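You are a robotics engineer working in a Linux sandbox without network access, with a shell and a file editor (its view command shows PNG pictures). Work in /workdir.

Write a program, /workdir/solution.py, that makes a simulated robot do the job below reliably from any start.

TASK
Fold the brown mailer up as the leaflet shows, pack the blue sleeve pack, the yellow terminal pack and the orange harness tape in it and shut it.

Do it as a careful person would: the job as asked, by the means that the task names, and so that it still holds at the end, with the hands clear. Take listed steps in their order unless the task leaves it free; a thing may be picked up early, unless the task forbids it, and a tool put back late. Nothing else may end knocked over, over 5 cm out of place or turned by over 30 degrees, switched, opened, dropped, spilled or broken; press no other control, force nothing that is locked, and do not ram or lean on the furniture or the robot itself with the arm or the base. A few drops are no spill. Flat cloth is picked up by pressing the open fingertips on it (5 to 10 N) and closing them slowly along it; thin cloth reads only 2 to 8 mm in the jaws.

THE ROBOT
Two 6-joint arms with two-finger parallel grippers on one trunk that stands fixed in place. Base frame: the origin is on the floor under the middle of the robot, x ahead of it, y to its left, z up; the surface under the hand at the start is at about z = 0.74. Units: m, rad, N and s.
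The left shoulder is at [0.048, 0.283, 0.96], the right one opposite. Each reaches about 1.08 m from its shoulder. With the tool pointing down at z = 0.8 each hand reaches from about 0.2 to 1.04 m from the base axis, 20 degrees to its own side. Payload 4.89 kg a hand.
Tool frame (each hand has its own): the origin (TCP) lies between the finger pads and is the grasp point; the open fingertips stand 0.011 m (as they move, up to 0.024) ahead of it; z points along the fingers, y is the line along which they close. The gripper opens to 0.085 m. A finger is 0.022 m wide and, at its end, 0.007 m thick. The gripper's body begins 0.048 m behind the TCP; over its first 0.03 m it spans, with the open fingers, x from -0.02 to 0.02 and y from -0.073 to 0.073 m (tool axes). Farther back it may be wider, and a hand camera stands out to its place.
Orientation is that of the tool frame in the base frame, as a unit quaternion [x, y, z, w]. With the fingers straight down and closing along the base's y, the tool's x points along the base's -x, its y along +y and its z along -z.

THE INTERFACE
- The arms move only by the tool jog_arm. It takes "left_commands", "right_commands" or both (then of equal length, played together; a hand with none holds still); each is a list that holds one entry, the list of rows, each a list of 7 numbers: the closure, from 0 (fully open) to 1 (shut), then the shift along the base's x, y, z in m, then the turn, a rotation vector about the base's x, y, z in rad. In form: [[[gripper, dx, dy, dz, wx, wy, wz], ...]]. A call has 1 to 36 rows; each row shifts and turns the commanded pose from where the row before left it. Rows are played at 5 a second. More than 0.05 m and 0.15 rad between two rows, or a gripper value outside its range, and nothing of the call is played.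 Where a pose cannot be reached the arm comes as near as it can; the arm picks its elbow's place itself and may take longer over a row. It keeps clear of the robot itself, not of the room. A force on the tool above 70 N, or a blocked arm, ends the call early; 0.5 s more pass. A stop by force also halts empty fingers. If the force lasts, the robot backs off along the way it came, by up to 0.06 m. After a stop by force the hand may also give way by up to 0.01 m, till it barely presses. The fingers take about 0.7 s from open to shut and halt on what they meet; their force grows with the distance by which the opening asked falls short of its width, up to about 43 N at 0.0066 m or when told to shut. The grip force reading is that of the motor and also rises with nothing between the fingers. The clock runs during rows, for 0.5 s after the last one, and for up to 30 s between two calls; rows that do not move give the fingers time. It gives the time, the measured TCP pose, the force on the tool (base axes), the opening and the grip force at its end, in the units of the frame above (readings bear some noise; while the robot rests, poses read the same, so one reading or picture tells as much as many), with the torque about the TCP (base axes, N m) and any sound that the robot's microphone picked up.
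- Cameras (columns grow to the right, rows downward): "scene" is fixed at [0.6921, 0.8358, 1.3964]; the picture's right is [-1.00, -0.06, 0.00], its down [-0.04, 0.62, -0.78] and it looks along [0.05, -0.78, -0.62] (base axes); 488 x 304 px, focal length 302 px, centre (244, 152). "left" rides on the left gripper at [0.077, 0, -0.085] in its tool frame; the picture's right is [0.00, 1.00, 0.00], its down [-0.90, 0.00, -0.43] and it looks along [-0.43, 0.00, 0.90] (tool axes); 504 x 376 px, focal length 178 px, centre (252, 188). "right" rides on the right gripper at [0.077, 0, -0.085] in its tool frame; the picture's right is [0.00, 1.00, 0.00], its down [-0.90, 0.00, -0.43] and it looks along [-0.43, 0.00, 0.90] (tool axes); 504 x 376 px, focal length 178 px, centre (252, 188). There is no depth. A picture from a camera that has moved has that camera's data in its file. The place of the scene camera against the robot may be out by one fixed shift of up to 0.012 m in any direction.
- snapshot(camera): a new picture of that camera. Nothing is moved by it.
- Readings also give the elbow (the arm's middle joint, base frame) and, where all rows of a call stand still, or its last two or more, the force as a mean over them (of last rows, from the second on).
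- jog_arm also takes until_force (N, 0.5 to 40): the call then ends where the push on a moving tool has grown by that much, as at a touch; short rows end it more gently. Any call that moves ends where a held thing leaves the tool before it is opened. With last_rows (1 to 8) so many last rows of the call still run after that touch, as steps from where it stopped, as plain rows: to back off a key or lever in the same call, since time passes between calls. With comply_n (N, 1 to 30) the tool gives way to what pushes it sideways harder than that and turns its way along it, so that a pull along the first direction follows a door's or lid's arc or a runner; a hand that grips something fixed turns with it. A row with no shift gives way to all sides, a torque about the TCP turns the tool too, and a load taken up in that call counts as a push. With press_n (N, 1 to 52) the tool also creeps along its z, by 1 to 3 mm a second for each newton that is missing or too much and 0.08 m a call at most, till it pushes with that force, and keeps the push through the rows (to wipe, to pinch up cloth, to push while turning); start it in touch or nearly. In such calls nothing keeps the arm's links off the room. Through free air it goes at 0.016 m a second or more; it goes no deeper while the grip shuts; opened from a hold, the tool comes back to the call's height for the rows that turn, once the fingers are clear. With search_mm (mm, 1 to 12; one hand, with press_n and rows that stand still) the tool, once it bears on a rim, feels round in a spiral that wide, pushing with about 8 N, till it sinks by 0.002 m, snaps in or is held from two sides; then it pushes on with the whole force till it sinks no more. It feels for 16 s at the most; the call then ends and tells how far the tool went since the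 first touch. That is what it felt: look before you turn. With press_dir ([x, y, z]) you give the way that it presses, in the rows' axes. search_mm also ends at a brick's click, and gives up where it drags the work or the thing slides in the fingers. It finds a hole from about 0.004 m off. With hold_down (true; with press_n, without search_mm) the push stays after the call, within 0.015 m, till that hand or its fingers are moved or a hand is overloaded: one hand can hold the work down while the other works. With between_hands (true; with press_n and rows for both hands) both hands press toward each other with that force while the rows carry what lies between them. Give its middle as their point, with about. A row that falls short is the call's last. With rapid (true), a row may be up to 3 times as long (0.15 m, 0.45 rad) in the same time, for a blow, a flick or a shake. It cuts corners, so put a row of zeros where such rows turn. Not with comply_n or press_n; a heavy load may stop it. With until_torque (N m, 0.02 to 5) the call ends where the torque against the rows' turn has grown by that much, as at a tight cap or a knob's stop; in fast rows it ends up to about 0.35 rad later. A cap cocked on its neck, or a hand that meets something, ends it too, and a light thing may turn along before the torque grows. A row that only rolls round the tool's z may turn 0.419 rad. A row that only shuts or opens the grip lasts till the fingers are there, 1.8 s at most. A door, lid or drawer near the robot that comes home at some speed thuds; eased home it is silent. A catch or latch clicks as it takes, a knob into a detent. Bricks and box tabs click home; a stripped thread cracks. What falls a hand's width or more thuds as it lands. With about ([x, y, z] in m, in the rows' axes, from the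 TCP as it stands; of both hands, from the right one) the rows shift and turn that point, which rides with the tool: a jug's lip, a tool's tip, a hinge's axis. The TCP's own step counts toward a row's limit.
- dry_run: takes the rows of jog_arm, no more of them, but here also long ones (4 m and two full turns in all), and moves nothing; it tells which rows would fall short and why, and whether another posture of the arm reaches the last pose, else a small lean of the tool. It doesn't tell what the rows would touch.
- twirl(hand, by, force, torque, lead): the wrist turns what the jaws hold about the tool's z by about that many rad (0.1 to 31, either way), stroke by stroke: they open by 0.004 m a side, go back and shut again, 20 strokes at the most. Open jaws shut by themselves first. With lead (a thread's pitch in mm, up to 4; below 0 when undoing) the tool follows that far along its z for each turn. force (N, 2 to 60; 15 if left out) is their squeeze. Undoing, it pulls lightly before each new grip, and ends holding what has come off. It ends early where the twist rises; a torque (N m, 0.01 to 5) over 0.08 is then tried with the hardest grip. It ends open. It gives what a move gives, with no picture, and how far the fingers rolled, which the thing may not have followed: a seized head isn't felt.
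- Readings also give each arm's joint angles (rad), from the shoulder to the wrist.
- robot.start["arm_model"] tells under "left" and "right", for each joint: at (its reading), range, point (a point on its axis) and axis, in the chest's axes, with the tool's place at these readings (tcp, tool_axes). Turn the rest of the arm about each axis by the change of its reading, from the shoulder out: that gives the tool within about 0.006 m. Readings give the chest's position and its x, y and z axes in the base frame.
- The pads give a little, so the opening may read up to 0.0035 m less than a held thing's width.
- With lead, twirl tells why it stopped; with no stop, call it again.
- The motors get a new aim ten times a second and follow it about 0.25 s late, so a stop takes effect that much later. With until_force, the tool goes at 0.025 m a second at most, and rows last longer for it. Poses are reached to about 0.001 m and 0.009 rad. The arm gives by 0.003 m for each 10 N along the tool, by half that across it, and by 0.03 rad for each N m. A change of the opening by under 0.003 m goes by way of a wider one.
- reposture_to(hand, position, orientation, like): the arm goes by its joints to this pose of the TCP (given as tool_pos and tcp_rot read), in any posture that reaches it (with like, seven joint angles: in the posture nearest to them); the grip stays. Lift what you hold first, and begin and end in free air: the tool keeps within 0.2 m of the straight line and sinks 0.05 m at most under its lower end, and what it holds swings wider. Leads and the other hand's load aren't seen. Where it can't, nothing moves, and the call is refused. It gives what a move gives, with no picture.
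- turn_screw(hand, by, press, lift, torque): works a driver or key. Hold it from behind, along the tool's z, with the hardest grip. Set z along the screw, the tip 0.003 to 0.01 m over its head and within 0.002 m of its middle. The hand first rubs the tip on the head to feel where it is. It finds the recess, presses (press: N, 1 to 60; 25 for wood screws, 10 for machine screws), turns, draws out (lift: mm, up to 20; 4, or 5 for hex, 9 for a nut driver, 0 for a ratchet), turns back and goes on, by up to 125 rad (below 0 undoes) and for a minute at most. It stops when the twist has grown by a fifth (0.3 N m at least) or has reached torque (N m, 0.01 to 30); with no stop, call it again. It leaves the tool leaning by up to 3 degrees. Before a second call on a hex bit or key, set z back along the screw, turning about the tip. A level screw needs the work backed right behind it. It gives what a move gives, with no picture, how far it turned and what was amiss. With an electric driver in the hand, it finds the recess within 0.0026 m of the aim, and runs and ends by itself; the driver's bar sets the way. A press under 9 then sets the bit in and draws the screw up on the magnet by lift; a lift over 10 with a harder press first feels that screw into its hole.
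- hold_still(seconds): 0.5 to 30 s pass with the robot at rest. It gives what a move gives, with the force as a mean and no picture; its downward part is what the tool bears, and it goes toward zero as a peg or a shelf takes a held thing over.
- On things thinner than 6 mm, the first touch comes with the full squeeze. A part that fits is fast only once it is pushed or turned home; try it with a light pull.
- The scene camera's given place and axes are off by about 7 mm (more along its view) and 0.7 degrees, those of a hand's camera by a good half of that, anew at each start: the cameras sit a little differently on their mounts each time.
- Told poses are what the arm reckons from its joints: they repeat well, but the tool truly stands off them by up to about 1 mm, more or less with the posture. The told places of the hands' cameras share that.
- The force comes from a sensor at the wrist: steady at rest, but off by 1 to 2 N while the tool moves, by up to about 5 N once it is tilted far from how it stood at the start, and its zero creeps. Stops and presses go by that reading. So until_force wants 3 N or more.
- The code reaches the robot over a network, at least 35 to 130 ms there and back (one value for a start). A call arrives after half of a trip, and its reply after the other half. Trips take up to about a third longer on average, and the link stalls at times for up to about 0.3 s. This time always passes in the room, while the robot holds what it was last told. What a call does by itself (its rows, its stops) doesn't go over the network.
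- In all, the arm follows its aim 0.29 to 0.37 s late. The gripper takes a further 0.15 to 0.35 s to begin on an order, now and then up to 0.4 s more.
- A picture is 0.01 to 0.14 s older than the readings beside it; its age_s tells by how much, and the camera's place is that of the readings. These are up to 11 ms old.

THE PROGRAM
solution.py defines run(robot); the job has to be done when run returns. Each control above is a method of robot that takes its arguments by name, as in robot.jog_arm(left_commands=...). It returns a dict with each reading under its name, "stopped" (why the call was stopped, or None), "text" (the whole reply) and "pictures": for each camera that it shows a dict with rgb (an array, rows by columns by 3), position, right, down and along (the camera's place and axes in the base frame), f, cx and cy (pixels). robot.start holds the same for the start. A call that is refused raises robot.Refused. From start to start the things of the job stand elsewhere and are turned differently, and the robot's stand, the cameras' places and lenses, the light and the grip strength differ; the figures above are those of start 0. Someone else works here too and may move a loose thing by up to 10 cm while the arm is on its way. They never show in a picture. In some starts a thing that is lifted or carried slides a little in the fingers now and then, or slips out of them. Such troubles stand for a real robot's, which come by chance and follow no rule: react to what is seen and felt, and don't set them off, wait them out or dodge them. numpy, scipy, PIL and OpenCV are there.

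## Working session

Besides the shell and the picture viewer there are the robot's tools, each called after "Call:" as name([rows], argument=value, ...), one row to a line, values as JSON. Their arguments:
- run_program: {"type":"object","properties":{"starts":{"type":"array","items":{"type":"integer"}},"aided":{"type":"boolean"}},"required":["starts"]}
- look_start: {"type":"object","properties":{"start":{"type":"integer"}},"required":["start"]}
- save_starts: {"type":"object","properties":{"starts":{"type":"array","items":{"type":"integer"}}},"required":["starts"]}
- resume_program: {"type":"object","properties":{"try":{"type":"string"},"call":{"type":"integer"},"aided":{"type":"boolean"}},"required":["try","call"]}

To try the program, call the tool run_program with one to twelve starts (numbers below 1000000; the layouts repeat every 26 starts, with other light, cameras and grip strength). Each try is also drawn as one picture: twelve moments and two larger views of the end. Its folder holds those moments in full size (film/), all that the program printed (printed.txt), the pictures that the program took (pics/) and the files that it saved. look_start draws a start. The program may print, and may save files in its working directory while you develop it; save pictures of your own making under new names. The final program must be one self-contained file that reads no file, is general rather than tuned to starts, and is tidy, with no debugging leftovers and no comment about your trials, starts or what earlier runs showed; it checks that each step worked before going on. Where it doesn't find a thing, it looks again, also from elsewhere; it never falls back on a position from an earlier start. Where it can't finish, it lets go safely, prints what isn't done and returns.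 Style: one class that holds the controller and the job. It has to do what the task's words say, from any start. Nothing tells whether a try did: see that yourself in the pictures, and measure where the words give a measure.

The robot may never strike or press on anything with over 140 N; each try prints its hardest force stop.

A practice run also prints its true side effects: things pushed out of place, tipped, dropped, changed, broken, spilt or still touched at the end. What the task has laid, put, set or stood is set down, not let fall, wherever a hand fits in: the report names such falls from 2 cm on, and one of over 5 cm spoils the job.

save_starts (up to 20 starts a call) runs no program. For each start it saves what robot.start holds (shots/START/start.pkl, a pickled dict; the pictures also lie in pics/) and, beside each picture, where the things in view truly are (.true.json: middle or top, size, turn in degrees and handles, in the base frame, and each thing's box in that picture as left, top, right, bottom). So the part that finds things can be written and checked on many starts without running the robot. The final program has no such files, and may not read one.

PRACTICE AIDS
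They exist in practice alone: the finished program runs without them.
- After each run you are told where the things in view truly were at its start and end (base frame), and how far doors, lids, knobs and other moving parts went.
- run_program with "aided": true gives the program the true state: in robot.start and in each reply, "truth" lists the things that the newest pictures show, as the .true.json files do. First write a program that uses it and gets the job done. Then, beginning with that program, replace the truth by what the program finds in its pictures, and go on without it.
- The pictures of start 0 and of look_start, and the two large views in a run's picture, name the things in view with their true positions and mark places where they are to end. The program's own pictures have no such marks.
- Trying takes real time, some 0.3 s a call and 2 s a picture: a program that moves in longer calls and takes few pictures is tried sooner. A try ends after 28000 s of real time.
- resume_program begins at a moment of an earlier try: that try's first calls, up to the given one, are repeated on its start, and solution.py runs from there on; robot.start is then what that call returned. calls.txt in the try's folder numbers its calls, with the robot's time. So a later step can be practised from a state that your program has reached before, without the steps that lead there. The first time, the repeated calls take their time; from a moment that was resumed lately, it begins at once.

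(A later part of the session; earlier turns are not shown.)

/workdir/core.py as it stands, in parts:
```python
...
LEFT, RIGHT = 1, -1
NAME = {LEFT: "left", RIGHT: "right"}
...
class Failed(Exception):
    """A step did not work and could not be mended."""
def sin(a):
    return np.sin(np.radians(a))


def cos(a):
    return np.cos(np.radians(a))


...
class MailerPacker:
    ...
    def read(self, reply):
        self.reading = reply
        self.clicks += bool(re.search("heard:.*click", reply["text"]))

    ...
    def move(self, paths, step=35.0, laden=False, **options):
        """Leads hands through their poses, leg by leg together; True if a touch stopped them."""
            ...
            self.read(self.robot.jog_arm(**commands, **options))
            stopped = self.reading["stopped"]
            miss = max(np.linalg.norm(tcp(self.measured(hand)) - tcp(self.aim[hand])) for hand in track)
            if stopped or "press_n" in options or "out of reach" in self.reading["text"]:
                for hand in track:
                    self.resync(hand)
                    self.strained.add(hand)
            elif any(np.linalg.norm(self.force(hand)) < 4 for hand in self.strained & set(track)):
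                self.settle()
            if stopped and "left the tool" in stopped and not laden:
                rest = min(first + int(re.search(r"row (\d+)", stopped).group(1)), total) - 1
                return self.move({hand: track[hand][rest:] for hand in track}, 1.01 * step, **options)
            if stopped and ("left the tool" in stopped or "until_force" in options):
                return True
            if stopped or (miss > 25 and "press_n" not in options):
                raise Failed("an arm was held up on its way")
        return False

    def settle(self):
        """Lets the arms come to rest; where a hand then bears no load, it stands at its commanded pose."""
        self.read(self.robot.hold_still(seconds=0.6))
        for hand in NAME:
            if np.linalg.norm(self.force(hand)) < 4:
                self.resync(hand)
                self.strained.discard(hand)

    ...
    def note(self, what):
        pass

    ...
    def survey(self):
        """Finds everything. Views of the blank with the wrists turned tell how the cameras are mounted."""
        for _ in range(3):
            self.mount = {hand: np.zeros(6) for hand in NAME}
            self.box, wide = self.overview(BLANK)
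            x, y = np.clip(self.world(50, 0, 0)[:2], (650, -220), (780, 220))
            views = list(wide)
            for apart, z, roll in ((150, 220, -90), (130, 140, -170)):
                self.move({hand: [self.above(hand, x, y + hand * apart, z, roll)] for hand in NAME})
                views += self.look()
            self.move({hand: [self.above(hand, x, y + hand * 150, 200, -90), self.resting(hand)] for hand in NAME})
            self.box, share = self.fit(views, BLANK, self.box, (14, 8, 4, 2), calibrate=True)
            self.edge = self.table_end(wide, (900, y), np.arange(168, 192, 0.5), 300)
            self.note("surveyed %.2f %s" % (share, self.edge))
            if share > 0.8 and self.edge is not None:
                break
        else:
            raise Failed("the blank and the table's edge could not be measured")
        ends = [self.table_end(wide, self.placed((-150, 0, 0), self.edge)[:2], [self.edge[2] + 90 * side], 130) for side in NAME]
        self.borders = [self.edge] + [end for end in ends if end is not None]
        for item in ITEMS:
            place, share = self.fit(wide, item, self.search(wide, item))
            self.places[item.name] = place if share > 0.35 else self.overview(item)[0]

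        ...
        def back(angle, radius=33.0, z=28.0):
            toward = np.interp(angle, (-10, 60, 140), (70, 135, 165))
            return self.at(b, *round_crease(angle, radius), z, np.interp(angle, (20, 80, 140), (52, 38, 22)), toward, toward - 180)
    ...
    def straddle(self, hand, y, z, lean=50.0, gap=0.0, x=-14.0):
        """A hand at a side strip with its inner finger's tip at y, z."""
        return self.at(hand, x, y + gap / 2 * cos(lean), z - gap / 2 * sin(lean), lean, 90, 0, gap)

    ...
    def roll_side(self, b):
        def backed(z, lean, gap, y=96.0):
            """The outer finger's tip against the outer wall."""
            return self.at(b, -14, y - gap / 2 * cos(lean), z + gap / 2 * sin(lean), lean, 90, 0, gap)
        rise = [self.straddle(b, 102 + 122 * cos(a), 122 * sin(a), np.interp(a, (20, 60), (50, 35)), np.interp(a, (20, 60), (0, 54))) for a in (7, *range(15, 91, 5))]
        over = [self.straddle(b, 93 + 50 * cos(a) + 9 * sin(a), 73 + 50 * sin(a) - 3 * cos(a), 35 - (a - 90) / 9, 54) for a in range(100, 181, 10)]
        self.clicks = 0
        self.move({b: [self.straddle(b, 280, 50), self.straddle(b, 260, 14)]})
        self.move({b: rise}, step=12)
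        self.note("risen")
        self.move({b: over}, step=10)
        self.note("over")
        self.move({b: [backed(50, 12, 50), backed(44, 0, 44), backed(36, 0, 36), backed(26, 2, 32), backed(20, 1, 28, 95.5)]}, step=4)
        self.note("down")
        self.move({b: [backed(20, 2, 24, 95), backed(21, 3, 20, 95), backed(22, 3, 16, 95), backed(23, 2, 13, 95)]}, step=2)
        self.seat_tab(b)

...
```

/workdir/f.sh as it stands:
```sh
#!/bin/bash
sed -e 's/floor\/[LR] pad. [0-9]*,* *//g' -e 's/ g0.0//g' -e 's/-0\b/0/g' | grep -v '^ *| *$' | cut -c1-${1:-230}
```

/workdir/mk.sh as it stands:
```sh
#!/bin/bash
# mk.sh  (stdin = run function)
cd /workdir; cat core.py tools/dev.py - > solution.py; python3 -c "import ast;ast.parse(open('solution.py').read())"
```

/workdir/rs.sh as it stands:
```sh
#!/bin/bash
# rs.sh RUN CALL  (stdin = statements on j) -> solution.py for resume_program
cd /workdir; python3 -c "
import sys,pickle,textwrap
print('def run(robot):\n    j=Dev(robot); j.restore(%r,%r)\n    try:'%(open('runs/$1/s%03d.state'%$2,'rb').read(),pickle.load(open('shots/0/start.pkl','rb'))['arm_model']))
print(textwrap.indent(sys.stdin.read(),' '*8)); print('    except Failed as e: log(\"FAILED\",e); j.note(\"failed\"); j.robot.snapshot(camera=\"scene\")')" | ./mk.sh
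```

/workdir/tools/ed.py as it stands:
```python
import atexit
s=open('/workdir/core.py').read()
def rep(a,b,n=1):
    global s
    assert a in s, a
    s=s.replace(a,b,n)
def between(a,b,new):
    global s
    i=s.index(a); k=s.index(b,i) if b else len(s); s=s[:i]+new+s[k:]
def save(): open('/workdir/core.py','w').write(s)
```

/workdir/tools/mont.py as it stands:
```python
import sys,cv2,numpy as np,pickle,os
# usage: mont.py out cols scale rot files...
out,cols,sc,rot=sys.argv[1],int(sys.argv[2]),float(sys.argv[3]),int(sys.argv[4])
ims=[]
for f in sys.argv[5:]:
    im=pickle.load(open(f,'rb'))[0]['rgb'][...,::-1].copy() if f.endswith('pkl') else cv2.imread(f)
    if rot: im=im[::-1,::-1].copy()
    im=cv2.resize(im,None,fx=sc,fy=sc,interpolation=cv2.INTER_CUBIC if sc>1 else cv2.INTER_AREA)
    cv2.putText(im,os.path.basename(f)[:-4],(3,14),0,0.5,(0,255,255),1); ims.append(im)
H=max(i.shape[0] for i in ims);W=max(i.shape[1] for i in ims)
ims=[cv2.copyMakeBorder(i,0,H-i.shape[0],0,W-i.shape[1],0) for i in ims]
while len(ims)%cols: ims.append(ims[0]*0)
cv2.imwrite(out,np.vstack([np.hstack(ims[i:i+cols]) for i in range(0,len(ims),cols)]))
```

```bash
cd /workdir; cat runs/038_start75/log.txt | ./f.sh; ls runs/038_start75/pics/*.png; python3 tools/mont.py v/a.png 3 1 0 $(ls runs/038_start75/pics/*.png | sed -n '2,10p')
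```

```text
[2] ready: L(-51,48,45 g2.9 F0,-1,2) R(-15,-260,14 F2,-3,-2) bw=91 fw=90 low=90 lwt=93 rbe=86 rfe=91 row=40 | d 1.2,3.0,0.3 
[5] rise 30: L(-51,48,45 g2.9 F0,-1,2) R(-14,-213,57 g13.9 F2,-3,-2) bw=91 fw=90 liw=86 low=90 lwt=93 rfe=91 row=40 | d 1.2,3.2,0.2 
[7] rise 35: L(-51,48,45 g2.9 F0,-1,3) R(-14,-209,63 g19.9 F2,-2,-2) bw=91 fw=90 liw=86 low=90 lwt=93 rfe=91 row=40 | d 1.2,3.2,0.2 
[9] rise 40: L(-51,48,45 g2.9 F0,-1,2) R(-14,-206,69 g26.9 F2,-3,-2) bw=91 fw=90 liw=86 low=90 lwt=93 rfe=91 row=42 | d 1.2,3.2,0.2 
[11] rise 45: L(-51,48,45 g2.9 F0,-1,2) R(-14,-201,76 g34.1 F2,-2,-2) bw=91 fw=90 liw=86 low=90 lwt=93 rfe=91 row=47 | d 1.2,3.2,0.2 
[13] rise 50: L(-51,48,45 g2.9 F0,-1,2) R(-14,-196,81 g40.8 F2,-2,-1) bw=91 fw=90 liw=86 low=90 lwt=93 rfe=91 row=52 | d 1.2,3.2,0.2 
[15] rise 55: L(-51,48,45 g2.9 F0,-1,2) R(-14,-191,86 g48.0 F2,-2,-2) bw=91 fw=90 liw=86 low=90 lwt=93 rfe=91 row=56 | d 1.2,3.0,0.3 
[17] rise 60: L(-51,48,45 g2.9 F0,0,2) R(-15,-185,90 g53.5 F2,-2,-2) bw=91 fw=90 liw=86 low=90 lwt=93 rfe=91 row=60 rwt=2 | d 1.2,3.2,0.2 
[19] rise 65: L(-51,48,45 g2.9 F-1,0,2) R(-14,-176,95 g53.5 F2,-2,-2) bw=91 fw=90 liw=86 low=90 lwt=93 rfe=91 riw=2 row=64 rwt=2 | d 1.2,3.2,0.2 
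[21] rise 70: L(-51,49,45 g2.9 F-1,4,2) R(-14,-167,99 g54.5 F2,-6,-2) bw=91 fw=90 liw=86 low=90 lwt=93 rfe=91 riw=6 row=61 rwt=6 | d 1.6,4.4,0.4 
[23] rise 75: L(-50,50,45 g2.9 F-1,6,2) R(-13,-158,103 g55.7 F3,-8,-2) bw=91 fw=90 liw=86 low=90 lwt=93 rfe=91 riw=10 row=58 rwt=9 | d 1.6,4.6,0.4 t1
[25] rise 80: L(-50,50,46 g3.1 F-1,8,4) R(-14,-148,105 g56.9 F2,-9,-2) bw=91 fw=90 liw=86 low=90 lwt=93 rbe=88 rfe=91 riw=11 row=57 rwt=10 | d 2.2,4.8,0.7 t2
[27] rise 85: L(-50,51,47 g3.1 F0,7,5) R(-14,-137,107 g58.3 F2,-9,-1) bw=91 fw=91 liw=86 low=90 lwt=93 rbe=88 rfe=91 riw=12 row=57 rwt=10 | d 2.4,4.4,1.0 t2
[29] rise 90: L(-51,48,45 g2.9 F1,0,2) R(-14,-125,109 g58.8 F2,-4,3) bw=91 fw=90 liw=86 low=90 lwt=93 rbe=88 rfe=91 riw=10 row=65 rwt=11 | d 1.6,3.8,0.5 
runs/038_start75/pics/166_right.png
runs/038_start75/pics/168_right.png
runs/038_start75/pics/170_right.png
runs/038_start75/pics/172_right.png
runs/038_start75/pics/175_right.png
runs/038_start75/pics/177_right.png
runs/038_start75/pics/179_right.png
runs/038_start75/pics/181_right.png
runs/038_start75/pics/183_right.png
runs/038_start75/pics/185_right.png
runs/038_start75/pics/187_right.png
runs/038_start75/pics/189_right.png
runs/038_start75/pics/191_right.png
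```

View /workdir/v/a.png

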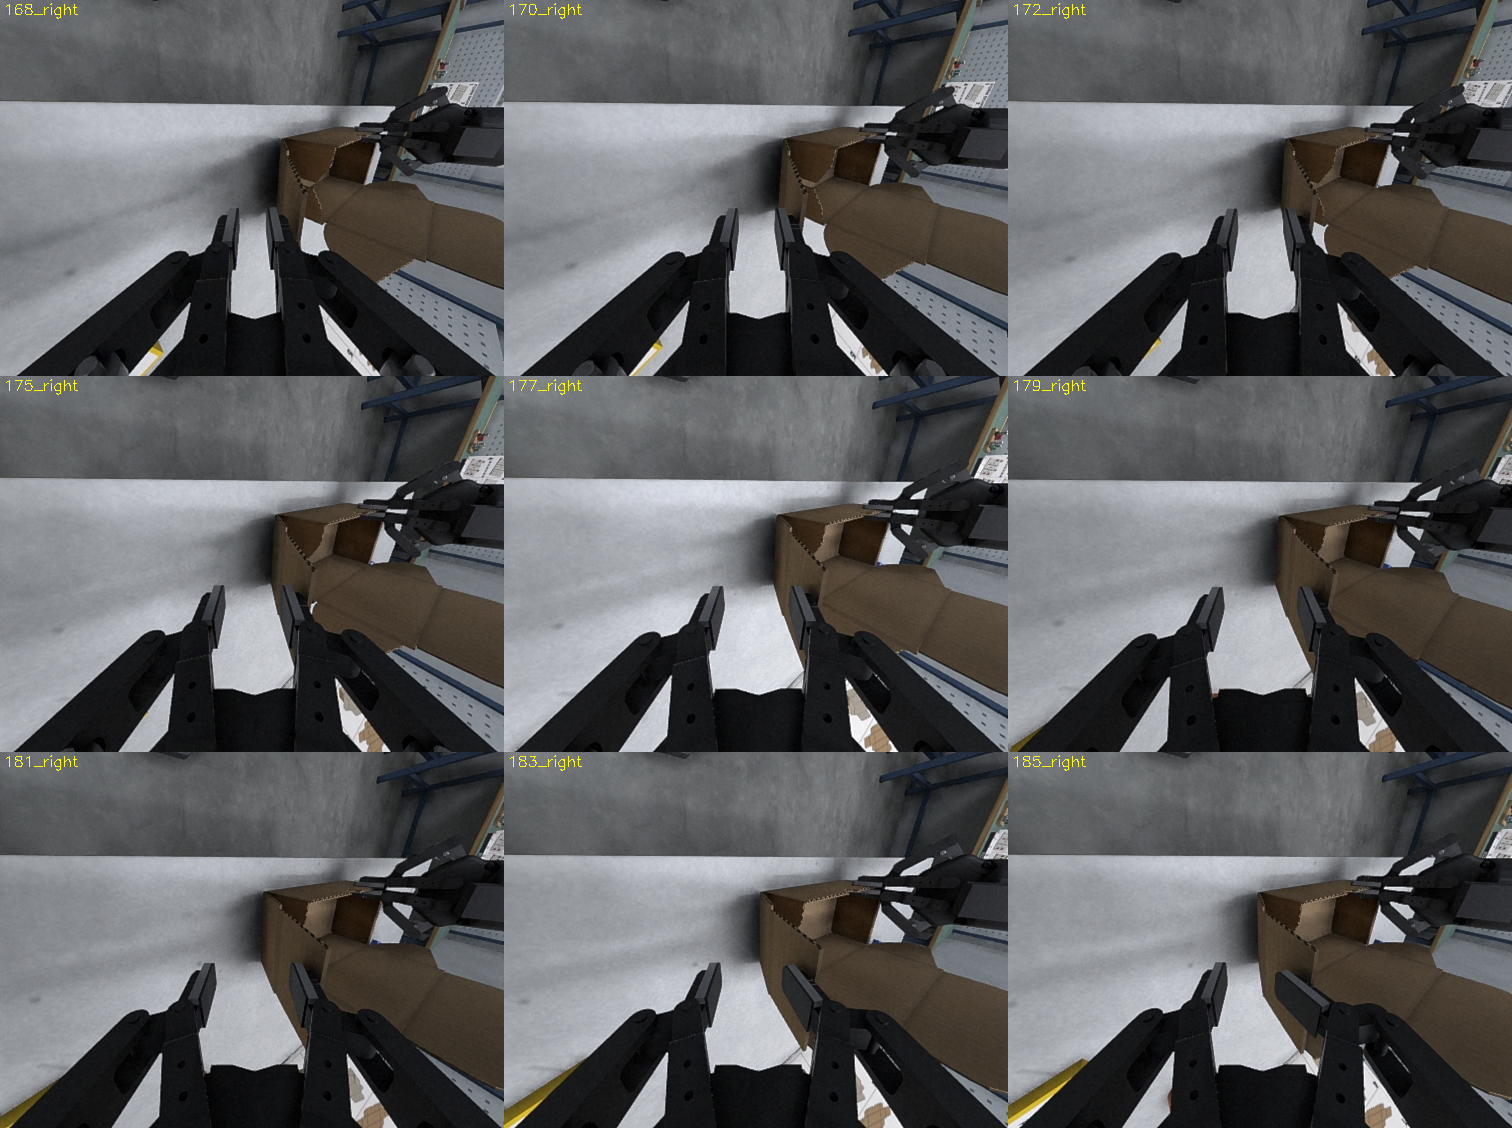

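```bash
cd /workdir && cat > /tmp/e.py <<'E'
exec(open('tools/ed.py').read())
rep('''        rise = [self.straddle(b, 102 + 122 * cos(a), 122 * sin(a), np.interp(a, (20, 60), (50, 35)), np.interp(a, (20, 60), (0, 54))) for a in (7, *range(15, 91, 5))]
''','''        # The jaws open late: an open fingertip curls if the strip's end catches on its back.
        rise = [self.straddle(b, 93 + 122 * cos(a) + 9 * sin(a), 122 * sin(a) - 9 * cos(a), np.interp(a, (60, 90), (50, 35)),
                              np.interp(a, (60, 85), (0, 54))) for a in range(15, 91, 5)]
''')
rep('''        self.move({b: [self.straddle(b, 280, 50), self.straddle(b, 260, 14)]})
        self.move({b: rise}, step=12)
        self.note("risen")
        self.move({b: over}, step=10)
        self.note("over")
''','''        for _ in range(3):
            self.move({b: [self.straddle(b, 280, 50), self.straddle(b, 260, 14)]})
            self.move({b: rise}, step=14)
            self.note("risen")
            if not self.move({b: over}, step=10, until_force=20):
                break
            self.move({b: [self.straddle(b, 170, 190, 35, 54), self.straddle(b, 280, 130)]}, step=15)
        else:
            raise Failed("the %s side strip does not fold over" % NAME[b])
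        self.note("over")
''')
save()
E
python3 /tmp/e.py && ./rs.sh 036_start75 126 <<'E'
b=RIGHT; self=j
box0=j.box.copy()
for dy in (-6,-3,0,3,6,9,12):
    j.box=box0+(0,dy,0)
    rise = [self.straddle(b, 93 + 122 * cos(a) + 9 * sin(a), 122 * sin(a) - 9 * cos(a), np.interp(a, (60, 90), (50, 35)), np.interp(a, (60, 85), (0, 54))) for a in range(15, 91, 5)]
    self.move({b: [self.straddle(b, 280, 50), self.straddle(b, 260, 14)]})
    self.move({b: rise}, step=14)
    self.note("risen %d"%dy)
    self.move({b: [self.straddle(b, 170, 190, 35, 54), self.straddle(b, 280, 130)]}, step=15)
    self.note("out")
j.box=box0
j.roll_side(RIGHT)
E
```

```text
(no output)
```

Call:
resume_program(try="036_start75", call=126, aided=true)

```text
start 75: the program ran to its end; ended at 440 s after 36 calls; force stops 0; side effects: kit box front is still touched; picture: runs/039_start75/film.png
truly, at the start (base frame, m): brown mailer middle [0.729, 0.012, 0.741], turned -79.0 degrees; blue sleeve pack middle [0.847, 0.343, 0.748], turned 155.0 degrees; brown mailer inside top [0.733, 0.012, 0.743], turned -79.0 degrees; yellow terminal pack middle [0.785, -0.329, 0.748], turned 106.0 degrees; orange harness tape middle [0.894, -0.223, 0.748], turned 169.0 degrees; brown mailer left front ear middle [0.625, 0.107, 0.741], turned to -0.0 degrees (shut 90.0, open 0.0); brown mailer left inner wall middle [0.692, 0.214, 0.741], turned to -0.0 degrees (shut 90.0, open 0.0); brown mailer left wall top middle [0.699, 0.177, 0.741], turned to -0.0 degrees (shut 90.0, open 0.0); brown mailer left outer wall middle [0.706, 0.138, 0.741], turned to -0.0 degrees (shut 90.0, open 0.0); brown mailer front wall middle [0.644, -0.004, 0.741], turned to 0.0 degrees (shut 90.0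, open 0.0); brown mailer right front ear middle [0.666, -0.115, 0.741], turned to -0.0 degrees (shut 90.0, open 0.0); brown mailer right inner wall middle [0.767, -0.191, 0.741], turned to -0.0 degrees (shut 90.0, open 0.0); brown mailer left back ear middle [0.793, 0.138, 0.741], turned to 0.0 degrees (shut 90.0, open 0.0); brown mailer right wall top middle [0.76, -0.153, 0.741], turned to -0.0 degrees (shut 90.0, open 0.0); brown mailer right outer wall middle [0.753, -0.115, 0.741], turned to -0.0 degrees (shut 90.0, open 0.0); brown mailer back wall middle [0.815, 0.028, 0.741], turned to -0.0 degrees (shut 90.0, open 0.0)
truly, at the end (base frame, m): brown mailer middle [0.661, 0.003, 0.743], turned -89.0 degrees; blue sleeve pack middle [0.847, 0.343, 0.748], turned 155.0 degrees; yellow terminal pack middle [0.785, -0.329, 0.748], turned 106.0 degrees; orange harness tape middle [0.894, -0.223, 0.748], turned 169.0 degrees; brown mailer front wall middle [0.61, 0.003, 0.778], turned to 89.7 degrees (shut 90.0, open 0.0); brown mailer left wall top middle [0.66, 0.094, 0.812], turned to 93.1 degrees (shut 90.0, open 0.0); brown mailer left inner wall middle [0.66, 0.09, 0.778], turned to 86.3 degrees (shut 90.0, open 0.0); brown mailer left outer wall middle [0.66, 0.097, 0.777], turned to 89.6 degrees (shut 90.0, open 0.0); brown mailer back wall middle [0.713, 0.004, 0.778], turned to 90.6 degrees (shut 90.0, open 0.0); brown mailer left lid wing middle [0.709, 0.113, 0.861], turned to 1.2 degrees (shut 90.0, open 0.0); brown mailer lid middle [0.711, 0.005, 0.864], turned to 0.6 degrees (shut 90.0, open 0.0); brown mailer right front ear middle [0.634, -0.087, 0.778], turned to 89.5 degrees (shut 90.0, open 0.0); brown mailer right inner wall middle [0.663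, -0.083, 0.781], turned to 93.0 degrees (shut 90.0, open 0.0); brown mailer right wall top middle [0.663, -0.086, 0.815], turned to 86.4 degrees (shut 90.0, open 0.0); brown mailer right outer wall middle [0.663, -0.09, 0.78], turned to 89.6 degrees (shut 90.0, open 0.0); brown mailer right back ear middle [0.691, -0.086, 0.778], turned to 89.5 degrees (shut 90.0, open 0.0)
truly, parts that move: brown mailer left front ear turns from 90 (shut) to 0 (open) degrees: -0 at the start, -0 to -0 on the way, -0 at the end; brown mailer left inner wall turns from 90 (shut) to 0 (open) degrees: -0 at the start, -0 to 86.3 on the way, 86.3 at the end; brown mailer left wall top turns from 90 (shut) to 0 (open) degrees: -0 at the start, -0 to 93.5 on the way, 93.1 at the end; brown mailer left outer wall turns from 90 (shut) to 0 (open) degrees: -0 at the start, -0 to 89.6 on the way, 89.6 at the end; brown mailer front wall turns from 90 (shut) to 0 (open) degrees: 0 at the start, 0 to 90.4 on the way, 89.7 at the end; brown mailer right front ear turns from 90 (shut) to 0 (open) degrees: -0 at the start, -0 to 91.2 on the way, 89.5 at the end; brown mailer right inner wall turns from 90 (shut) to 0 (open) degrees: -0 at the start, -0 to 110.1 on the way, 93 at the end; brown mailer left back ear turns from 90 (shut) to 0 (open) degrees: 0 at the start, 0 to 0 on the way, 0 at the end
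```

```bash
cd /workdir && cat runs/039_start75/log.txt | ./f.sh; for d in runs/03[46]_*; do echo -n "$d: "; grep -E "\] (squeezed|pressed):|heard" $d/log.txt | sed -E 's/.*heard: (.*)/<\1>/; s/^\[[0-9]+\] (s)queezed.*/S/; s/^\[[0-9]+\] pressed.*/P/' | tr '\n' ' '; echo; done
```

```text
[3] risen -6: L(-51,56,46 g3.1 F1,2,4) R(-14,-125,108 g59.3 F2,-2,-1) bw=91 fw=90 low=90 lwt=93 rbe=88 rfe=91 riw=6 row=66 rwt=7 | d 1.4,10.4,0.4 t1
[4] out: L(-51,54,46 g2.9 F-1,-1,5) R(-15,-280,129 F3,-2,-2) bw=91 fw=90 low=90 lwt=93 rbe=86 rfe=91 row=41 | d 1.6,8.0,0.5 t2
[6] risen -3: L(-50,51,46 g2.9 F0,0,6) R(-14,-124,106 g54.0 F1,-2,-1) bw=91 fw=90 low=90 lwt=93 rbe=89 rfe=91 riw=3 row=83 rwt=4 | d 1.6,5.4,0.4 t2
[7] out: L(-51,51,46 g2.9 F-1,0,5) R(-14,-280,129 F3,-2,-2) bw=91 fw=90 low=90 lwt=93 rbe=86 rfe=91 row=42 | d 1.6,5.4,0.4 t2
[9] risen 0: L(-50,48,46 g2.9 F1,-1,5) R(-15,-124,106 g54.7 F2,-2,-2) bw=91 fw=90 low=90 lwt=93 rbe=89 rfe=91 riw=3 row=84 rwt=4 | d 1.8,2.4,0.2 t2
[10] out: L(-51,48,46 g2.9 F0,-1,5) R(-15,-280,129 F2,-2,-2) bw=91 fw=90 low=90 lwt=93 rbe=86 rfe=91 row=42 | d 1.6,2.4,0.4 t1
[12] risen 3: L(-50,45,46 g2.9 F0,-1,5) R(-15,-124,105 g53.5 F2,-2,-1) bw=91 fw=90 low=90 lwt=93 rbe=89 rfe=91 riw=3 row=86 rwt=4 | d 1.8,0.6,0.2 t2
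[13] out: L(-50,45,46 g2.9 F1,-1,5) R(-15,-280,128 F3,-2,-2) bw=91 fw=90 low=90 lwt=93 rbe=86 rfe=91 row=43 | d 1.8,-1.4,0.2 t2
[15] risen 6: L(-50,42,46 g2.9 F0,-1,5) R(-15,-124,104 g53.5 F1,-3,-1) bw=91 fw=90 low=90 lwt=93 rbe=89 rfe=91 riw=3 row=87 rwt=4 | d 1.8,-4.0,0.3 t2
[16] out: L(-51,42,46 g2.9 F0,-2,6) R(-15,-280,128 F2,-2,-2) bw=91 fw=90 low=90 lwt=93 rbe=86 rfe=91 row=44 | d 1.8,-4.4,0.2 t2
[18] risen 9: L(-50,39,46 g2.9 F1,-1,5) R(-16,-123,105 g54.0 F2,-2,-1) bw=91 fw=90 low=90 lwt=93 rbe=89 rfe=91 riw=3 row=88 rwt=4 | d 1.8,-7.0,0.3 t2
[19] out: L(-51,39,46 g2.9 F0,-2,7) R(-16,-279,127 F2,-2,-2) bw=91 fw=90 low=90 lwt=93 rbe=86 rfe=91 row=45 | d 1.8,-7.6,0.2 t2
[21] risen 12: L(-51,36,46 g2.9 F0,-2,5) R(-16,-124,104 g54.0 F2,-2,-1) bw=91 fw=90 low=90 lwt=93 rbe=90 rfe=91 riw=3 row=90 rwt=4 | d 1.8,-10.2,0.2 t2
[22] out: L(-51,36,46 g2.9 F0,-1,5) R(-16,-280,127 F2,-2,-2) bw=91 fw=90 low=90 lwt=93 rbe=86 rfe=91 row=46 | d 1.8,-10.2,0.2 t2
[24] risen: L(-50,48,46 g2.9 F0,-1,6) R(-16,-124,104 g54.5 F2,-2,-2) bw=91 fw=90 low=90 lwt=93 rbe=89 rfe=91 riw=3 row=85 rwt=3 | d 1.8,2.0,0.3 t2
[25] over: L(-50,49,46 g2.9 F1,-1,6) R(-17,-67,63 g54.7 F0,-2,0) bw=91 fw=90 low=90 lwt=93 rbe=90 rfe=91 riw=11 row=90 rwt=83 | d 1.8,2.4,0.2 t2
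[26] down: L(-51,48,45 g2.9 F1,-2,4) R(-16,-79,18 g28.3 F-2,2,1) bw=91 fw=90 low=90 lwt=93 rbe=89 rfe=89 riw=64 row=89 rwt=98 | d 1.4,2.4,0.4 t1
       b(190,341,8 -26deg t0) y(122,-330,8 -74deg t0) o(232,-225,8 -12deg t0)
   >> 27 stopped in row 6 (right hand): the held thing left the tool; the commanded pose is now the measured one
[30] squeezed: L(-50,47,46 g3.1 F1,-5,2) R(-14,-89,23 g9.6 F-1,4,0) bw=91 fw=90 low=90 lwt=93 rbe=90 rfe=90 riw=110 row=90 rwt=70 | d 1.8,0.8,0.2 t2
[31] seated: L(-51,47,45 g2.9 F1,-7,1) R(-15,-89,20 g9.6 F-2,6,2) bw=91 fw=90 low=90 lwt=93 rbe=90 rfe=90 riw=109 row=90 rwt=71 | d 1.2,1.4,0.2 t1
   >> 33 heard: click
[33] pressed: L(-51,49,45 g2.9 F1,0,-3) R(-14,-88,73 F-3,0,13) bw=91 fw=90 low=90 lwt=93 rbe=90 rfe=90 riw=93 row=90 rwt=86 | d 1.4,3.6,0.4 
[36] rolled: L(-51,48,46 g2.9 F0,-1,1) R(-23,-320,160 F-1,1,0) bw=91 fw=90 low=90 lwt=93 rbe=90 rfe=90 riw=93 row=90 rwt=86 | d 1.6,3.0,0.5 t1
runs/034_start57: S <click> P S <click> P 
runs/034_start58: S <click> P S <click> P 
runs/034_start59: S <click> P S <click> P 
runs/034_start60: S <click> P S <click> P 
runs/034_start61: S <click> P S <click> P 
runs/034_start62: S <click> P S <click> P 
runs/034_start63: S <click> P S <click> P 
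runs/034_start64: S <click> P S <click> P 
runs/034_start66: S <click> P S <click> P 
runs/034_start67: S <click> P S <click> P 
runs/034_start68: S <click> P S <click> P 
runs/034_start91: S <click> P <click> S P 
runs/036_start52: <click> S P S <click> P 
runs/036_start69: S <click> P <click> S P 
runs/036_start70: S <click> P S <click> P 
runs/036_start71: <click> S P <click | stopped in row 2 (right hand): the held thing left the tool; the commanded pose is now the measured one> S P 
runs/036_start72: S <click> P S <click> P 
runs/036_start73: S <click> P S <click> P 
runs/036_start74: S <click> P S <click> P 
runs/036_start75: S P S <click> P 
runs/036_start76: S <click> P S <click> P 
runs/036_start77: S <click> P S <click> P 
runs/036_start80: S <click> P S P S <click> P 
runs/036_start81: S <click> P S <click> P 
```

```bash
cd /workdir && cat > /tmp/e.py <<'E'
exec(open('tools/ed.py').read())
rep('93 + 122 * cos(a) + 9 * sin(a), 122 * sin(a) - 9 * cos(a)','93 + 120 * cos(a) + 9 * sin(a), 120 * sin(a) - 9 * cos(a)')
rep('''            self.move({b: rise}, step=14)
''','''            self.settle()
            self.move({b: rise}, step=14)
''')
save()
E
python3 /tmp/e.py; for d in runs/036_*; do grep -E "\] (over):" $d/log.txt | ./f.sh 400 | sed -E 's/ (bw|fw|lbe|lfe|rbe|rfe|l)=[-0-9]+//g'; done; grep -h -E "!!|>>" runs/03[46]_*/log.txt | grep -v -E "click$|touch|stops so far" | cut -c1-200 | sed -E 's/>> [0-9]+/>>/' | sort | uniq -c | sort -rn | head -40
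```

```text
[130] over: L(-14,69,67 g54.5 F0,4,6) R(-51,-48,45 g2.8 F1,-2,3) liw=13 low=90 lwt=72 | d 1.4,0.7,0.4 
[154] over: L(-52,48,45 g2.8 F-1,1,2) R(-13,-69,66 g54.7 F1,-1,2) liw=87 low=90 lwt=92 riw=12 row=90 rwt=74 | d 0.4,0.7,0.2 
[143] over: L(-14,69,67 g55.1 F0,6,6) R(-51,-48,46 g2.6 F0,-2,1) liw=12 low=90 lwt=73 | d 0.6,0.0,0.2 
[165] over: L(-51,47,46 g2.6 F-1,2,3) R(-14,-68,65 g54.5 F0,-2,1) liw=85 low=90 lwt=94 riw=12 row=90 rwt=75 | d 0.9,1.7,0.0 
[130] over: L(-14,69,65 g54.5 F-1,-1,4) R(-51,-48,45 g2.6 F1,0,1) liw=13 low=90 lwt=74 | d 0.6,-1.6,0.2 t1
[152] over: L(-51,50,45 g2.6 F0,2,0) R(-14,-69,66 g54.5 F1,-3,3) liw=89 low=90 lwt=90 riw=12 row=90 rwt=74 | d 1.6,0.4,0.4 
[117] over: L(-13,68,66 g54.3 F-1,3,3) R(-51,-48,46 g2.9 F0,-2,0) liw=12 low=90 lwt=75 | d 0.2,-2.0,0.0 t1
[141] over: L(-51,48,45 g2.9 F-2,2,1) R(-14,-70,67 g54.8 F-1,-5,4) liw=89 low=90 lwt=90 riw=13 row=90 rwt=73 | d 0.4,0.3,0.3 
[145] over: L(-14,69,67 g55.7 F0,4,6) R(-51,-48,45 g2.9 F0,-2,1) liw=13 low=90 lwt=73 | d 1.8,0.4,0.3 t1
[167] over: L(-51,47,46 g2.9 F-1,0,2) R(-14,-67,66 g54.7 F2,-2,1) liw=85 low=90 lwt=94 riw=12 row=90 rwt=73 | d 0.5,1.3,0.0 
[100] over: L(-13,69,68 g56.0 F1,6,6) R(-51,-49,45 g2.8 F0,-4,2) liw=13 low=90 lwt=72 | d 0.0,0.8,0.0 t1
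[124] over: L(-51,48,45 g2.8 F1,2,1) R(-14,-68,66 g54.9 F0,0,5) liw=87 low=90 lwt=92 riw=12 row=90 rwt=74 | d 0.6,3.3,0.3 
[131] over: L(-14,68,66 g54.3 F0,4,4) R(-52,-48,45 g2.9 F-1,-2,0) liw=13 low=90 lwt=74 | d 0.2,-1.2,0.0 t1
[153] over: L(-52,49,44 g2.9 F-1,3,1) R(-13,-69,67 g54.3 F-1,-4,5) liw=87 low=90 lwt=92 riw=12 row=90 rwt=72 | d 0.8,1.1,0.5 
[100] over: L(-13,70,67 g54.7 F0,5,6) R(-51,-48,45 g2.9 F1,-4,0) liw=26 low=90 lwt=61 | d 0.6,1.6,0.2 t1
[129] over: L(-51,49,45 g3.1 F1,2,0) R(-11,-74,87 g54.7 F-7,-18,47) liw=86 low=90 lwt=93 riw=-27 row=91 rwt=7 | d 1.6,5.0,0.5 
[107] over: L(-14,68,65 g55.1 F-2,3,0) R(-51,-48,45 g2.7 F1,-1,0) liw=12 low=90 lwt=75 | d 0.8,-1.4,0.2 
[129] over: L(-52,48,46 g2.7 F-1,2,0) R(-13,-68,67 g54.8 F1,-2,3) liw=89 low=90 lwt=90 riw=12 row=90 rwt=73 | d 0.6,0.9,0.3 t1
[100] over: L(-14,67,66 g54.9 F0,1,3) R(-51,-48,46 g2.8 F0,0,1) liw=12 low=90 lwt=74 | d 0.2,-1.2,0.0 
[122] over: L(-52,49,45 g2.8 F0,4,1) R(-14,-69,66 g54.3 F1,-6,4) liw=90 low=90 lwt=90 riw=12 row=90 rwt=74 | d 0.0,0.3,0.3 
[117] over: L(-14,68,65 g55.4 F0,1,2) R(-52,-48,45 g2.7 F0,0,0) liw=12 low=90 lwt=74 | d 0.4,0.4,0.3 
[139] over: L(-51,48,45 g2.7 F0,3,-1) R(-14,-69,66 g55.4 F-1,-2,4) liw=88 low=90 lwt=92 riw=12 row=90 rwt=74 | d 1.9,0.3,0.0 
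[145] over: L(-14,68,66 g54.7 F1,1,2) R(-51,-48,45 g2.7 F-2,0,1) liw=12 low=90 lwt=74 | d 1.2,-2.0,0.0 t1
[169] over: L(-51,49,46 g2.7 F0,2,-1) R(-14,-69,67 g54.7 F0,-3,4) liw=87 low=90 lwt=92 riw=13 row=90 rwt=73 | d 0.1,0.0,0.0 
      4    >> stopped in row 6 (right hand): the held thing left the tool; the commanded pose is now the measured one
      4    >> stopped in row 6 (left hand): the held thing left the tool; the commanded pose is now the measured one
      3    >> stopped in row 8 (left hand): the held thing left the tool; the commanded pose is now the measured one
      2    >> stopped in row 11 (right hand): the held thing left the tool; the commanded pose is now the measured one
      1    >> stopped in row 9 (right hand): the held thing left the tool; the commanded pose is now the measured one
      1    >> stopped in row 5 (right hand): the held thing left the tool; the commanded pose is now the measured one
      1    >> stopped in row 5 (left hand): the held thing left the tool; the commanded pose is now the measured one
      1    >> stopped in row 3 (right hand): the held thing left the tool; the commanded pose is now the measured one
      1    >> stopped in row 3 (left hand): the held thing left the tool; the commanded pose is now the measured one
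      1    >> stopped in row 2 (right hand): the held thing left the tool; the commanded pose is now the measured one
      1    >> stopped in row 14 (right hand): the held thing left the tool; the commanded pose is now the measured one
      1    >> stopped in row 14 (left hand): the held thing left the tool; the commanded pose is now the measured one
      1    >> stopped in row 1 (right hand): the held thing left the tool; the commanded pose is now the measured one
      1    >> stopped in row 1 (left hand): the held thing left the tool; the commanded pose is now the measured one
      1    >> heard: click | stopped in row 2 (right hand): the held thing left the tool; the commanded pose is now the measured one
      1    !! 277 right off [ -0.8   0.5 -12. ] 0.9 deg [ 0.1  0.6 -0.8] [ -3.  19.   0. 102. 121.  91.  -3.]
      1    !! 130 right off [ 4.   8.6 51.9] 4.0 deg [-3.2 -0.9  8.4] [ 20.  35.   0.  91. 130.  92.  19.]
      1    !! 129 right off [ 2.4 -5.9 22.1] 2.2 deg [ -6.9 -17.8  46.9] [ 10.  32.   0. 100. 139.  66.  11.]
```

```bash
cd /workdir && cat runs/036_start73/log.txt | ./f.sh 230 | sed -n '/rolled/,$p' | tail -75; ls v | head -40
```

```text
[125] down: L(-51,48,45 g2.8 F1,-1,2) R(-14,-81,22 g28.7 F1,0,2) fw=90 lbe=90 lfe=90 liw=87 low=90 lwt=92 rbe=89 rfe=89 riw=64 row=89 rwt=98 | d 0.3,2.7,0.0 
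       b(109,400,8 -48deg t0) y(148,-436,8 32deg t0) o(193,-278,8 21deg t0)
[127] squeezed: L(-51,48,44 g3.2 F1,-3,1) R(-15,-88,24 g9.1 F0,3,1) fw=90 lbe=90 lfe=90 liw=87 low=90 lwt=92 rbe=90 rfe=90 riw=110 row=90 rwt=70 | d 0.3,2.0,0.0 
[128] seated: L(-51,47,45 g3.2 F2,-3,0) R(-15,-89,23 g9.1 F-2,3,11) fw=90 lbe=90 lfe=90 liw=87 low=90 lwt=92 rbe=90 rfe=90 riw=106 row=90 rwt=74 | d 0.3,2.0,0.0 
   >> 130 heard: click
[130] pressed: L(-51,48,45 g2.8 F2,0,1) R(-14,-87,73 F0,-1,12) fw=90 lfe=90 liw=87 low=90 lwt=92 rbe=90 rfe=90 riw=90 row=90 rwt=90 | d 0.3,3.0,0.0 
[133] rolled: L(-51,48,45 g2.8 F1,0,2) R(-47,-320,160 F1,0,0) bw=91 fw=90 lbe=90 lfe=90 liw=87 low=90 lwt=92 rfe=90 riw=90 | d 0.5,3.0,0.1 
[138] hover yellow terminal pack [ 836.1 -435.8   31.7] 1.00: L(-47,320,160 F0,0,0) R(151,-437,69 g85.0 F0,0,1) bw=91 fw=90 lbe=90 lfe=90 liw=87 low=90 lwt=92 | d 0.5,3.0,0.1 
       b(109,400,8 -48deg t0) y(148,-436,8 32deg t0) o(193,-278,8 21deg t0)
[141] gripped: L(-47,320,160 F0,0,0) R(149,-436,5 g50.0 F1,0,0) bw=91 fw=90 lbe=90 lfe=90 liw=87 low=90 lwt=92 | d 0.5,3.0,0.1 
       b(109,400,8 -48deg t0) y(148,-437,10 32deg t0) o(193,-278,8 21deg t0)
[146] relocated 1.00: L(-35,69,150 F0,1,0) R(-26,-291,36 g50.0 F2,0,1) bw=91 fw=90 lbe=90 lfe=90 liw=87 low=90 lwt=92 rwt=90 | d -1.2,2.3,0.8 
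[149] low: L(-42,320,160 F0,0,0) R(0,1,24 g50.0 F2,0,1) bw=91 fw=90 lfe=90 liw=87 low=90 rbe=90 rfe=90 riw=90 row=90 rwt=90 | d -1.3,2.1,0.9 
       b(114,398,8 -49deg t0) y(-2,0,28 0deg t0) o(187,-282,8 20deg t0)
[150] down: L(-42,320,160 F0,0,0) R(0,1,6 g50.0 F2,0,2) bw=91 fw=90 lbe=90 lfe=90 liw=87 low=90 rbe=90 rfe=90 riw=90 row=90 rwt=90 | d -1.3,2.1,0.9 
       b(114,398,8 -49deg t0) y(-2,0,11 0deg t0) o(187,-282,8 20deg t0)
[151] let go: L(-42,320,160 F0,0,0) R(0,1,7 g56.3 F1,0,2) bw=91 fw=90 lbe=90 lfe=90 liw=87 low=90 rbe=90 rfe=90 riw=90 row=90 rwt=90 | d -1.3,2.1,0.9 
       b(114,398,8 -49deg t0) y(-2,0,11 0deg t0) o(187,-282,8 20deg t0)
[156] relocated 1.00: L(-53,315,160 F0,0,0) R(-33,-73,150 F1,-1,0) bw=91 fw=90 lwt=92 rbe=90 rfe=90 riw=90 row=90 rwt=90 | d -1.8,0.9,0.8 
[157] packed 1477 [0.7  2.3 -1.7] 0.94: L(-53,315,160 F0,0,0) R(-44,-325,159 F1,0,1) lbe=90 lfe=90 liw=87 low=90 lwt=92 rfe=90 riw=90 row=90 rwt=90 | d -2.1,-1.0,0.9 
       b(101,398,8 -47deg t0) y(-2,-3,11 2deg t0) o(195,-279,8 22deg t0)
[160] hover orange harness tape [ 879.9 -278.3  -79.5] 1.00: L(-54,316,160 F0,0,0) R(197,-280,69 g85.0 F1,0,2) lbe=90 lfe=90 liw=87 low=90 lwt=92 rbe=90 riw=90 row=90 rwt=90 | d -2.1,-1.0,0.9 
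       b(101,398,8 -47deg t0) y(-2,-3,11 2deg t0) o(195,-279,8 22deg t0)
[163] gripped: L(-54,316,160 F1,0,0) R(195,-279,5 g52.8 F2,0,1) lbe=90 lfe=90 liw=87 low=90 lwt=92 rbe=90 riw=90 row=90 rwt=90 | d -2.1,-1.0,0.9 
       b(101,398,8 -47deg t0) y(-2,-3,11 2deg t0) o(195,-279,10 22deg t0)
[168] relocated 1.01: L(-33,74,150 F0,0,0) R(-27,-286,35 g52.8 F1,1,1) bw=91 fw=90 lbe=90 lfe=90 liw=87 low=90 lwt=92 rwt=90 | d -1.2,2.2,0.7 
[171] low: L(-45,319,159 F0,0,0) R(0,0,39 g52.8 F1,0,1) bw=91 fw=90 liw=87 low=90 lwt=92 rbe=90 rfe=90 riw=90 row=90 rwt=90 | d -1.3,2.1,0.8 
       b(113,398,8 -49deg t0) y(-1,0,11 0deg t0) o(1,0,44 11deg t0)
[172] down: L(-45,319,159 F0,0,0) R(0,0,22 g52.8 F1,0,2) bw=91 fw=90 lfe=90 liw=87 low=90 rbe=90 rfe=90 riw=90 row=90 rwt=90 | d -1.3,2.1,0.8 
       b(113,398,8 -49deg t0) y(-1,0,11 0deg t0) o(1,0,27 11deg t0)
[173] let go: L(-45,319,159 F0,0,0) R(1,0,23 g60.5 F1,0,1) bw=91 fw=90 lfe=90 liw=87 low=90 rbe=90 rfe=90 riw=90 row=90 rwt=90 | d -1.3,2.1,0.8 
       b(113,398,8 -49deg t0) y(-1,0,11 0deg t0) o(1,0,27 11deg t0)
[178] relocated 0.99: L(-54,315,159 F0,0,0) R(-33,-74,151 F1,0,1) bw=91 fw=90 lwt=92 rbe=90 rfe=90 riw=90 row=90 rwt=90 | d -1.7,0.9,0.9 
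[179] packed 2071 [ 1.3 -1.4 0.5] 0.83: L(-55,315,159 F0,0,0) R(-44,-325,159 F0,0,0) lbe=90 lfe=90 liw=87 low=90 lwt=92 rfe=90 riw=90 row=90 rwt=90 | d -2.0,-1.0,1.0 
       b(100,398,8 -47deg t0) y(-2,-3,11 2deg t0) o(0,-3,27 13deg t0)
[182] hover blue sleeve pack [796.8 397.7 -48.4] 0.98: L(103,400,72 g85.0 F0,0,0) R(-44,-325,159 F1,0,1) lbe=90 liw=87 low=90 lwt=92 rbe=90 rfe=90 riw=90 row=90 rwt=90 | d -2.0,-1.0,1.0 
       b(100,398,8 -47deg t0) y(-2,-3,11 2deg t0) o(0,-3,27 13deg t0)
[185] gripped: L(101,395,7 g51.1 F0,0,0) R(-44,-325,159 F1,0,0) lbe=90 liw=87 low=90 lwt=92 rbe=90 rfe=90 riw=90 row=90 rwt=90 | d -2.0,-1.0,1.0 
       b(99,397,10 -47deg t0) y(-2,-3,11 2deg t0) o(0,-3,27 13deg t0)
[190] relocated 0.99: L(-20,290,37 g51.1 F0,0,0) R(-36,-71,150 F1,-1,0) bw=91 fw=90 lwt=92 rbe=90 rfe=90 riw=90 row=90 rwt=90 | d -1.9,-1.0,0.8 
[193] low: L(-6,0,57 g51.1 F0,0,2) R(-44,-324,159 F1,-1,1) bw=91 fw=90 lbe=90 lfe=90 liw=87 low=90 lwt=92 l=-3 rfe=90 riw=90 rwt=90 | d -1.5,0.8,0.8 t1
       b(-7,2,60 90deg t5) y(-1,-3,12 2deg t1) o(0,-3,28 13deg t1)
   >> 194 stopped in row 9 (left hand): touch
[194] down: L(-7,0,41 g51.1 F0,0,2) R(-44,-324,159 F1,0,1) bw=90 fw=90 lbe=90 lfe=90 liw=87 low=90 lwt=92 l=-3 rfe=90 riw=90 rwt=90 | d 0.9,0.6,0.5 
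       b(-7,2,45 90deg t5) y(-1,-3,11 1deg t0) o(1,-3,27 12deg t0)
[196] let go: L(-6,-1,42 g58.4 F0,0,1) R(-44,-324,159 F1,0,1) bw=89 fw=86 lbe=89 lfe=89 liw=87 low=90 lwt=92 rfe=89 riw=90 rwt=89 | d -1.5,0.3,0.1 
       b(-7,3,43 90deg t0) y(-1,-2,11 1deg t0) o(0,-3,27 12deg t0)
[201] relocated 0.80: L(-33,73,150 F0,-1,0) R(-51,-321,159 F1,0,0) bw=89 fw=86 lbe=89 lfe=89 liw=87 low=90 lwt=92 rwt=89 | d 0.8,2.0,-1.3 
[202] packed 1198 [-6.5  2.6 89. ] 1.03: L(-46,319,160 F0,0,1) R(-51,-321,159 F0,0,1) lbe=89 lfe=89 liw=87 low=90 lwt=92 rfe=89 riw=90 row=90 rwt=89 | d 0.5,1.8,-1.2 
       b(-6,6,43 88deg t0) y(0,1,11 -1deg t0) o(1,0,27 10deg t0)
[205] relocated 0.76: L(-35,71,150 F0,0,0) R(-47,-321,159 F0,0,1) bw=89 fw=86 lbe=89 lfe=89 liw=87 low=90 lwt=92 rwt=89 | d 0.4,2.1,0.8 
[209] side taken: L(-7,89,60 g9.5 F-2,1,12) R(-47,-321,160 F1,0,0) bw=89 fw=86 lbe=90 lfe=90 liw=88 low=90 lwt=92 rwt=89 | d 1.1,0.4,0.2 
[211] flap pinched: L(-7,89,60 g9.5 F-2,1,12) R(50,-25,206 g2.8 F1,0,4) bw=89 fw=86 lbe=90 lfe=90 liw=88 low=90 lwt=92 l=3 tf=-2 | d 1.1,0.4,0.2 
[212] flap bent: L(-6,89,60 g9.5 F0,0,11) R(17,-25,181 g3.2 F0,5,7) bw=89 fw=86 lbe=90 lfe=90 liw=88 low=90 lwt=92 l=4 tf=72 | d 1.4,0.4,0.1 
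[213] flap free: L(-6,89,60 g9.5 F0,-1,11) R(56,-25,219 F-1,-1,1) bw=89 fw=86 lbe=90 lfe=89 liw=88 low=90 lwt=92 tf=35 | d 2.0,0.4,0.0 
[214] flap pressed: L(-6,89,60 g9.5 F1,0,12) R(8,-25,157 F0,1,10) fw=86 lbe=90 lfe=89 liw=88 low=90 lwt=92 l=10 rwt=89 tf=109 | d 1.9,0.4,0.0 
[215] flap done: L(-6,89,60 g9.5 F0,0,11) R(20,-200,241 F1,1,2) bw=89 fw=86 lbe=90 lfe=90 liw=88 low=90 lwt=92 tf=56 | d 2.0,0.4,0.0 
[217] wing pressed: L(-7,89,59 g9.5 F0,0,10) R(49,-40,116 F1,3,6) lbe=89 lfe=89 liw=87 low=90 lwt=93 l=-3 rbe=89 rlw=168 rwt=88 tf=56 | d 0.9,0.5,0.4 
[222] shows (53, 57) (-112, -128) 128: 0.00 of 1.00: L(-7,89,59 g9.5 F0,0,13) R(-50,-219,150 F0,1,3) bw=85 fw=86 lbe=89 lfe=89 liw=87 low=90 lwt=93 rwt=88 tf=56 | d 1.4,0.4,0.1 
[225] side taken: L(-7,89,59 g9.5 F0,0,11) R(-7,-90,60 g10.1 F1,0,11) lbe=90 lfe=90 liw=87 low=90 lwt=93 rbe=90 rfe=90 riw=92 rlw=90 row=90 rwt=88 | d 1.4,0.7,0.2 
[230] wing pressed: L(48,40,116 F-2,1,1) R(-7,-90,60 g9.5 F2,2,13) lbe=89 llw=162 lwt=91 l=-2 rbe=89 rfe=89 riw=92 rlw=90 row=90 rwt=88 tf=56 | d 1.7,0.7,0.1 
[235] shows (53, 57) (112, 128) 128: 0.00 of 1.00: L(-49,220,150 F1,1,2) R(-7,-89,60 g9.5 F2,1,11) bw=84 fw=86 lwt=91 rbe=90 rfe=90 riw=92 rlw=90 row=90 rwt=88 tf=56 | d 1.4,0.7,0.0 
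[239] side held: L(-50,220,150 F1,1,2) R(0,-91,73 F-4,0,22) bw=84 fw=86 lwt=91 rbe=90 rfe=90 riw=92 rlw=90 row=90 rwt=87 tf=56 | d 1.4,0.7,0.0 
   >> 241 stopped in row 11 (left hand): touch
[241] front felt: L(-61,0,14 F-2,1,0) R(1,-91,73 F-2,0,25) fw=86 lfe=89 liw=89 low=90 lwt=91 rbe=90 rfe=90 riw=92 rlw=90 row=90 rwt=87 | d 1.8,0.6,0.1 
[246] caged 20: L(10,0,136 g48.3 F2,0,6) R(1,-91,73 F-2,0,26) bw=91 llw=88 lwt=90 l=16 rbe=90 rfe=90 riw=92 rlw=90 row=90 rwt=87 tf=115 | d 1.8,0.7,0.1 
[247] caged 40: L(-4,0,119 g48.6 F1,1,8) R(1,-91,73 F-1,0,26) fw=86 llw=88 lwt=90 l=35 rbe=90 rfe=90 riw=92 rlw=90 row=90 rwt=87 tf=114 | d 1.8,0.7,0.1 
[248] caged 55: L(-11,0,107 g48.3 F-2,0,10) R(1,-91,73 F-1,0,25) fw=86 llw=88 lwt=90 l=49 rbe=90 rfe=90 riw=92 rlw=90 row=90 rwt=87 tf=113 | d 1.8,0.7,0.1 
[249] caged 70: L(-20,0,95 g48.3 F5,0,5) R(1,-91,73 F-1,0,26) fw=86 llw=89 lwt=90 l=65 rbe=90 rfe=90 riw=92 rlw=90 row=90 rwt=87 tf=104 | d 1.8,0.7,0.1 
[250] lid down: L(-57,0,78 g85.0 F2,0,3) R(1,-91,73 F-2,0,25) fw=84 lfe=89 lwt=90 l=86 rbe=90 rfe=90 riw=92 rlw=90 row=90 rwt=87 tf=92 | d 1.8,0.7,0.1 
[251] lid pressed: L(-65,0,70 g85.0 F3,1,12) R(1,-91,73 F-1,0,25) fw=84 lfe=89 lwt=90 l=92 rbe=90 rfe=90 riw=92 rlw=90 row=90 rwt=87 tf=88 | d 2.0,0.8,0.2 
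[255] front squared: L(-60,0,56 F-3,-1,3) R(1,-91,73 F-1,1,25) fw=88 lfe=89 llw=89 l=92 rbe=90 rfe=90 riw=92 rlw=90 row=90 rwt=87 tf=88 | d 2.0,0.8,0.2 
[262] shows (-45, 10) (-80, -80) 84: 0.00 of 1.00: L(-130,220,150 F1,0,2) R(-47,-321,160 F1,0,1) fw=88 lbe=90 lfe=89 liw=90 llw=89 low=90 lwt=90 rfe=90 row=90 rwt=87 tf=88 | d 2.0,0.9,0.2 
[263] shut: L(-48,319,160 F0,0,0) R(-47,-321,160 F0,0,1) lbe=90 lfe=89 liw=90 llw=89 low=90 lwt=90 rfe=90 riw=92 rlw=90 row=90 rwt=87 | d 1.9,1.0,0.2 
       b(-4,4,43 90deg t0) y(2,0,11 1deg t0) o(4,-1,27 12deg t0)
a.png
all0.png
all1.png
b.png
layouts.pkl
res.npy
s0_left.png
s0_right.png
s0_scene.png
```

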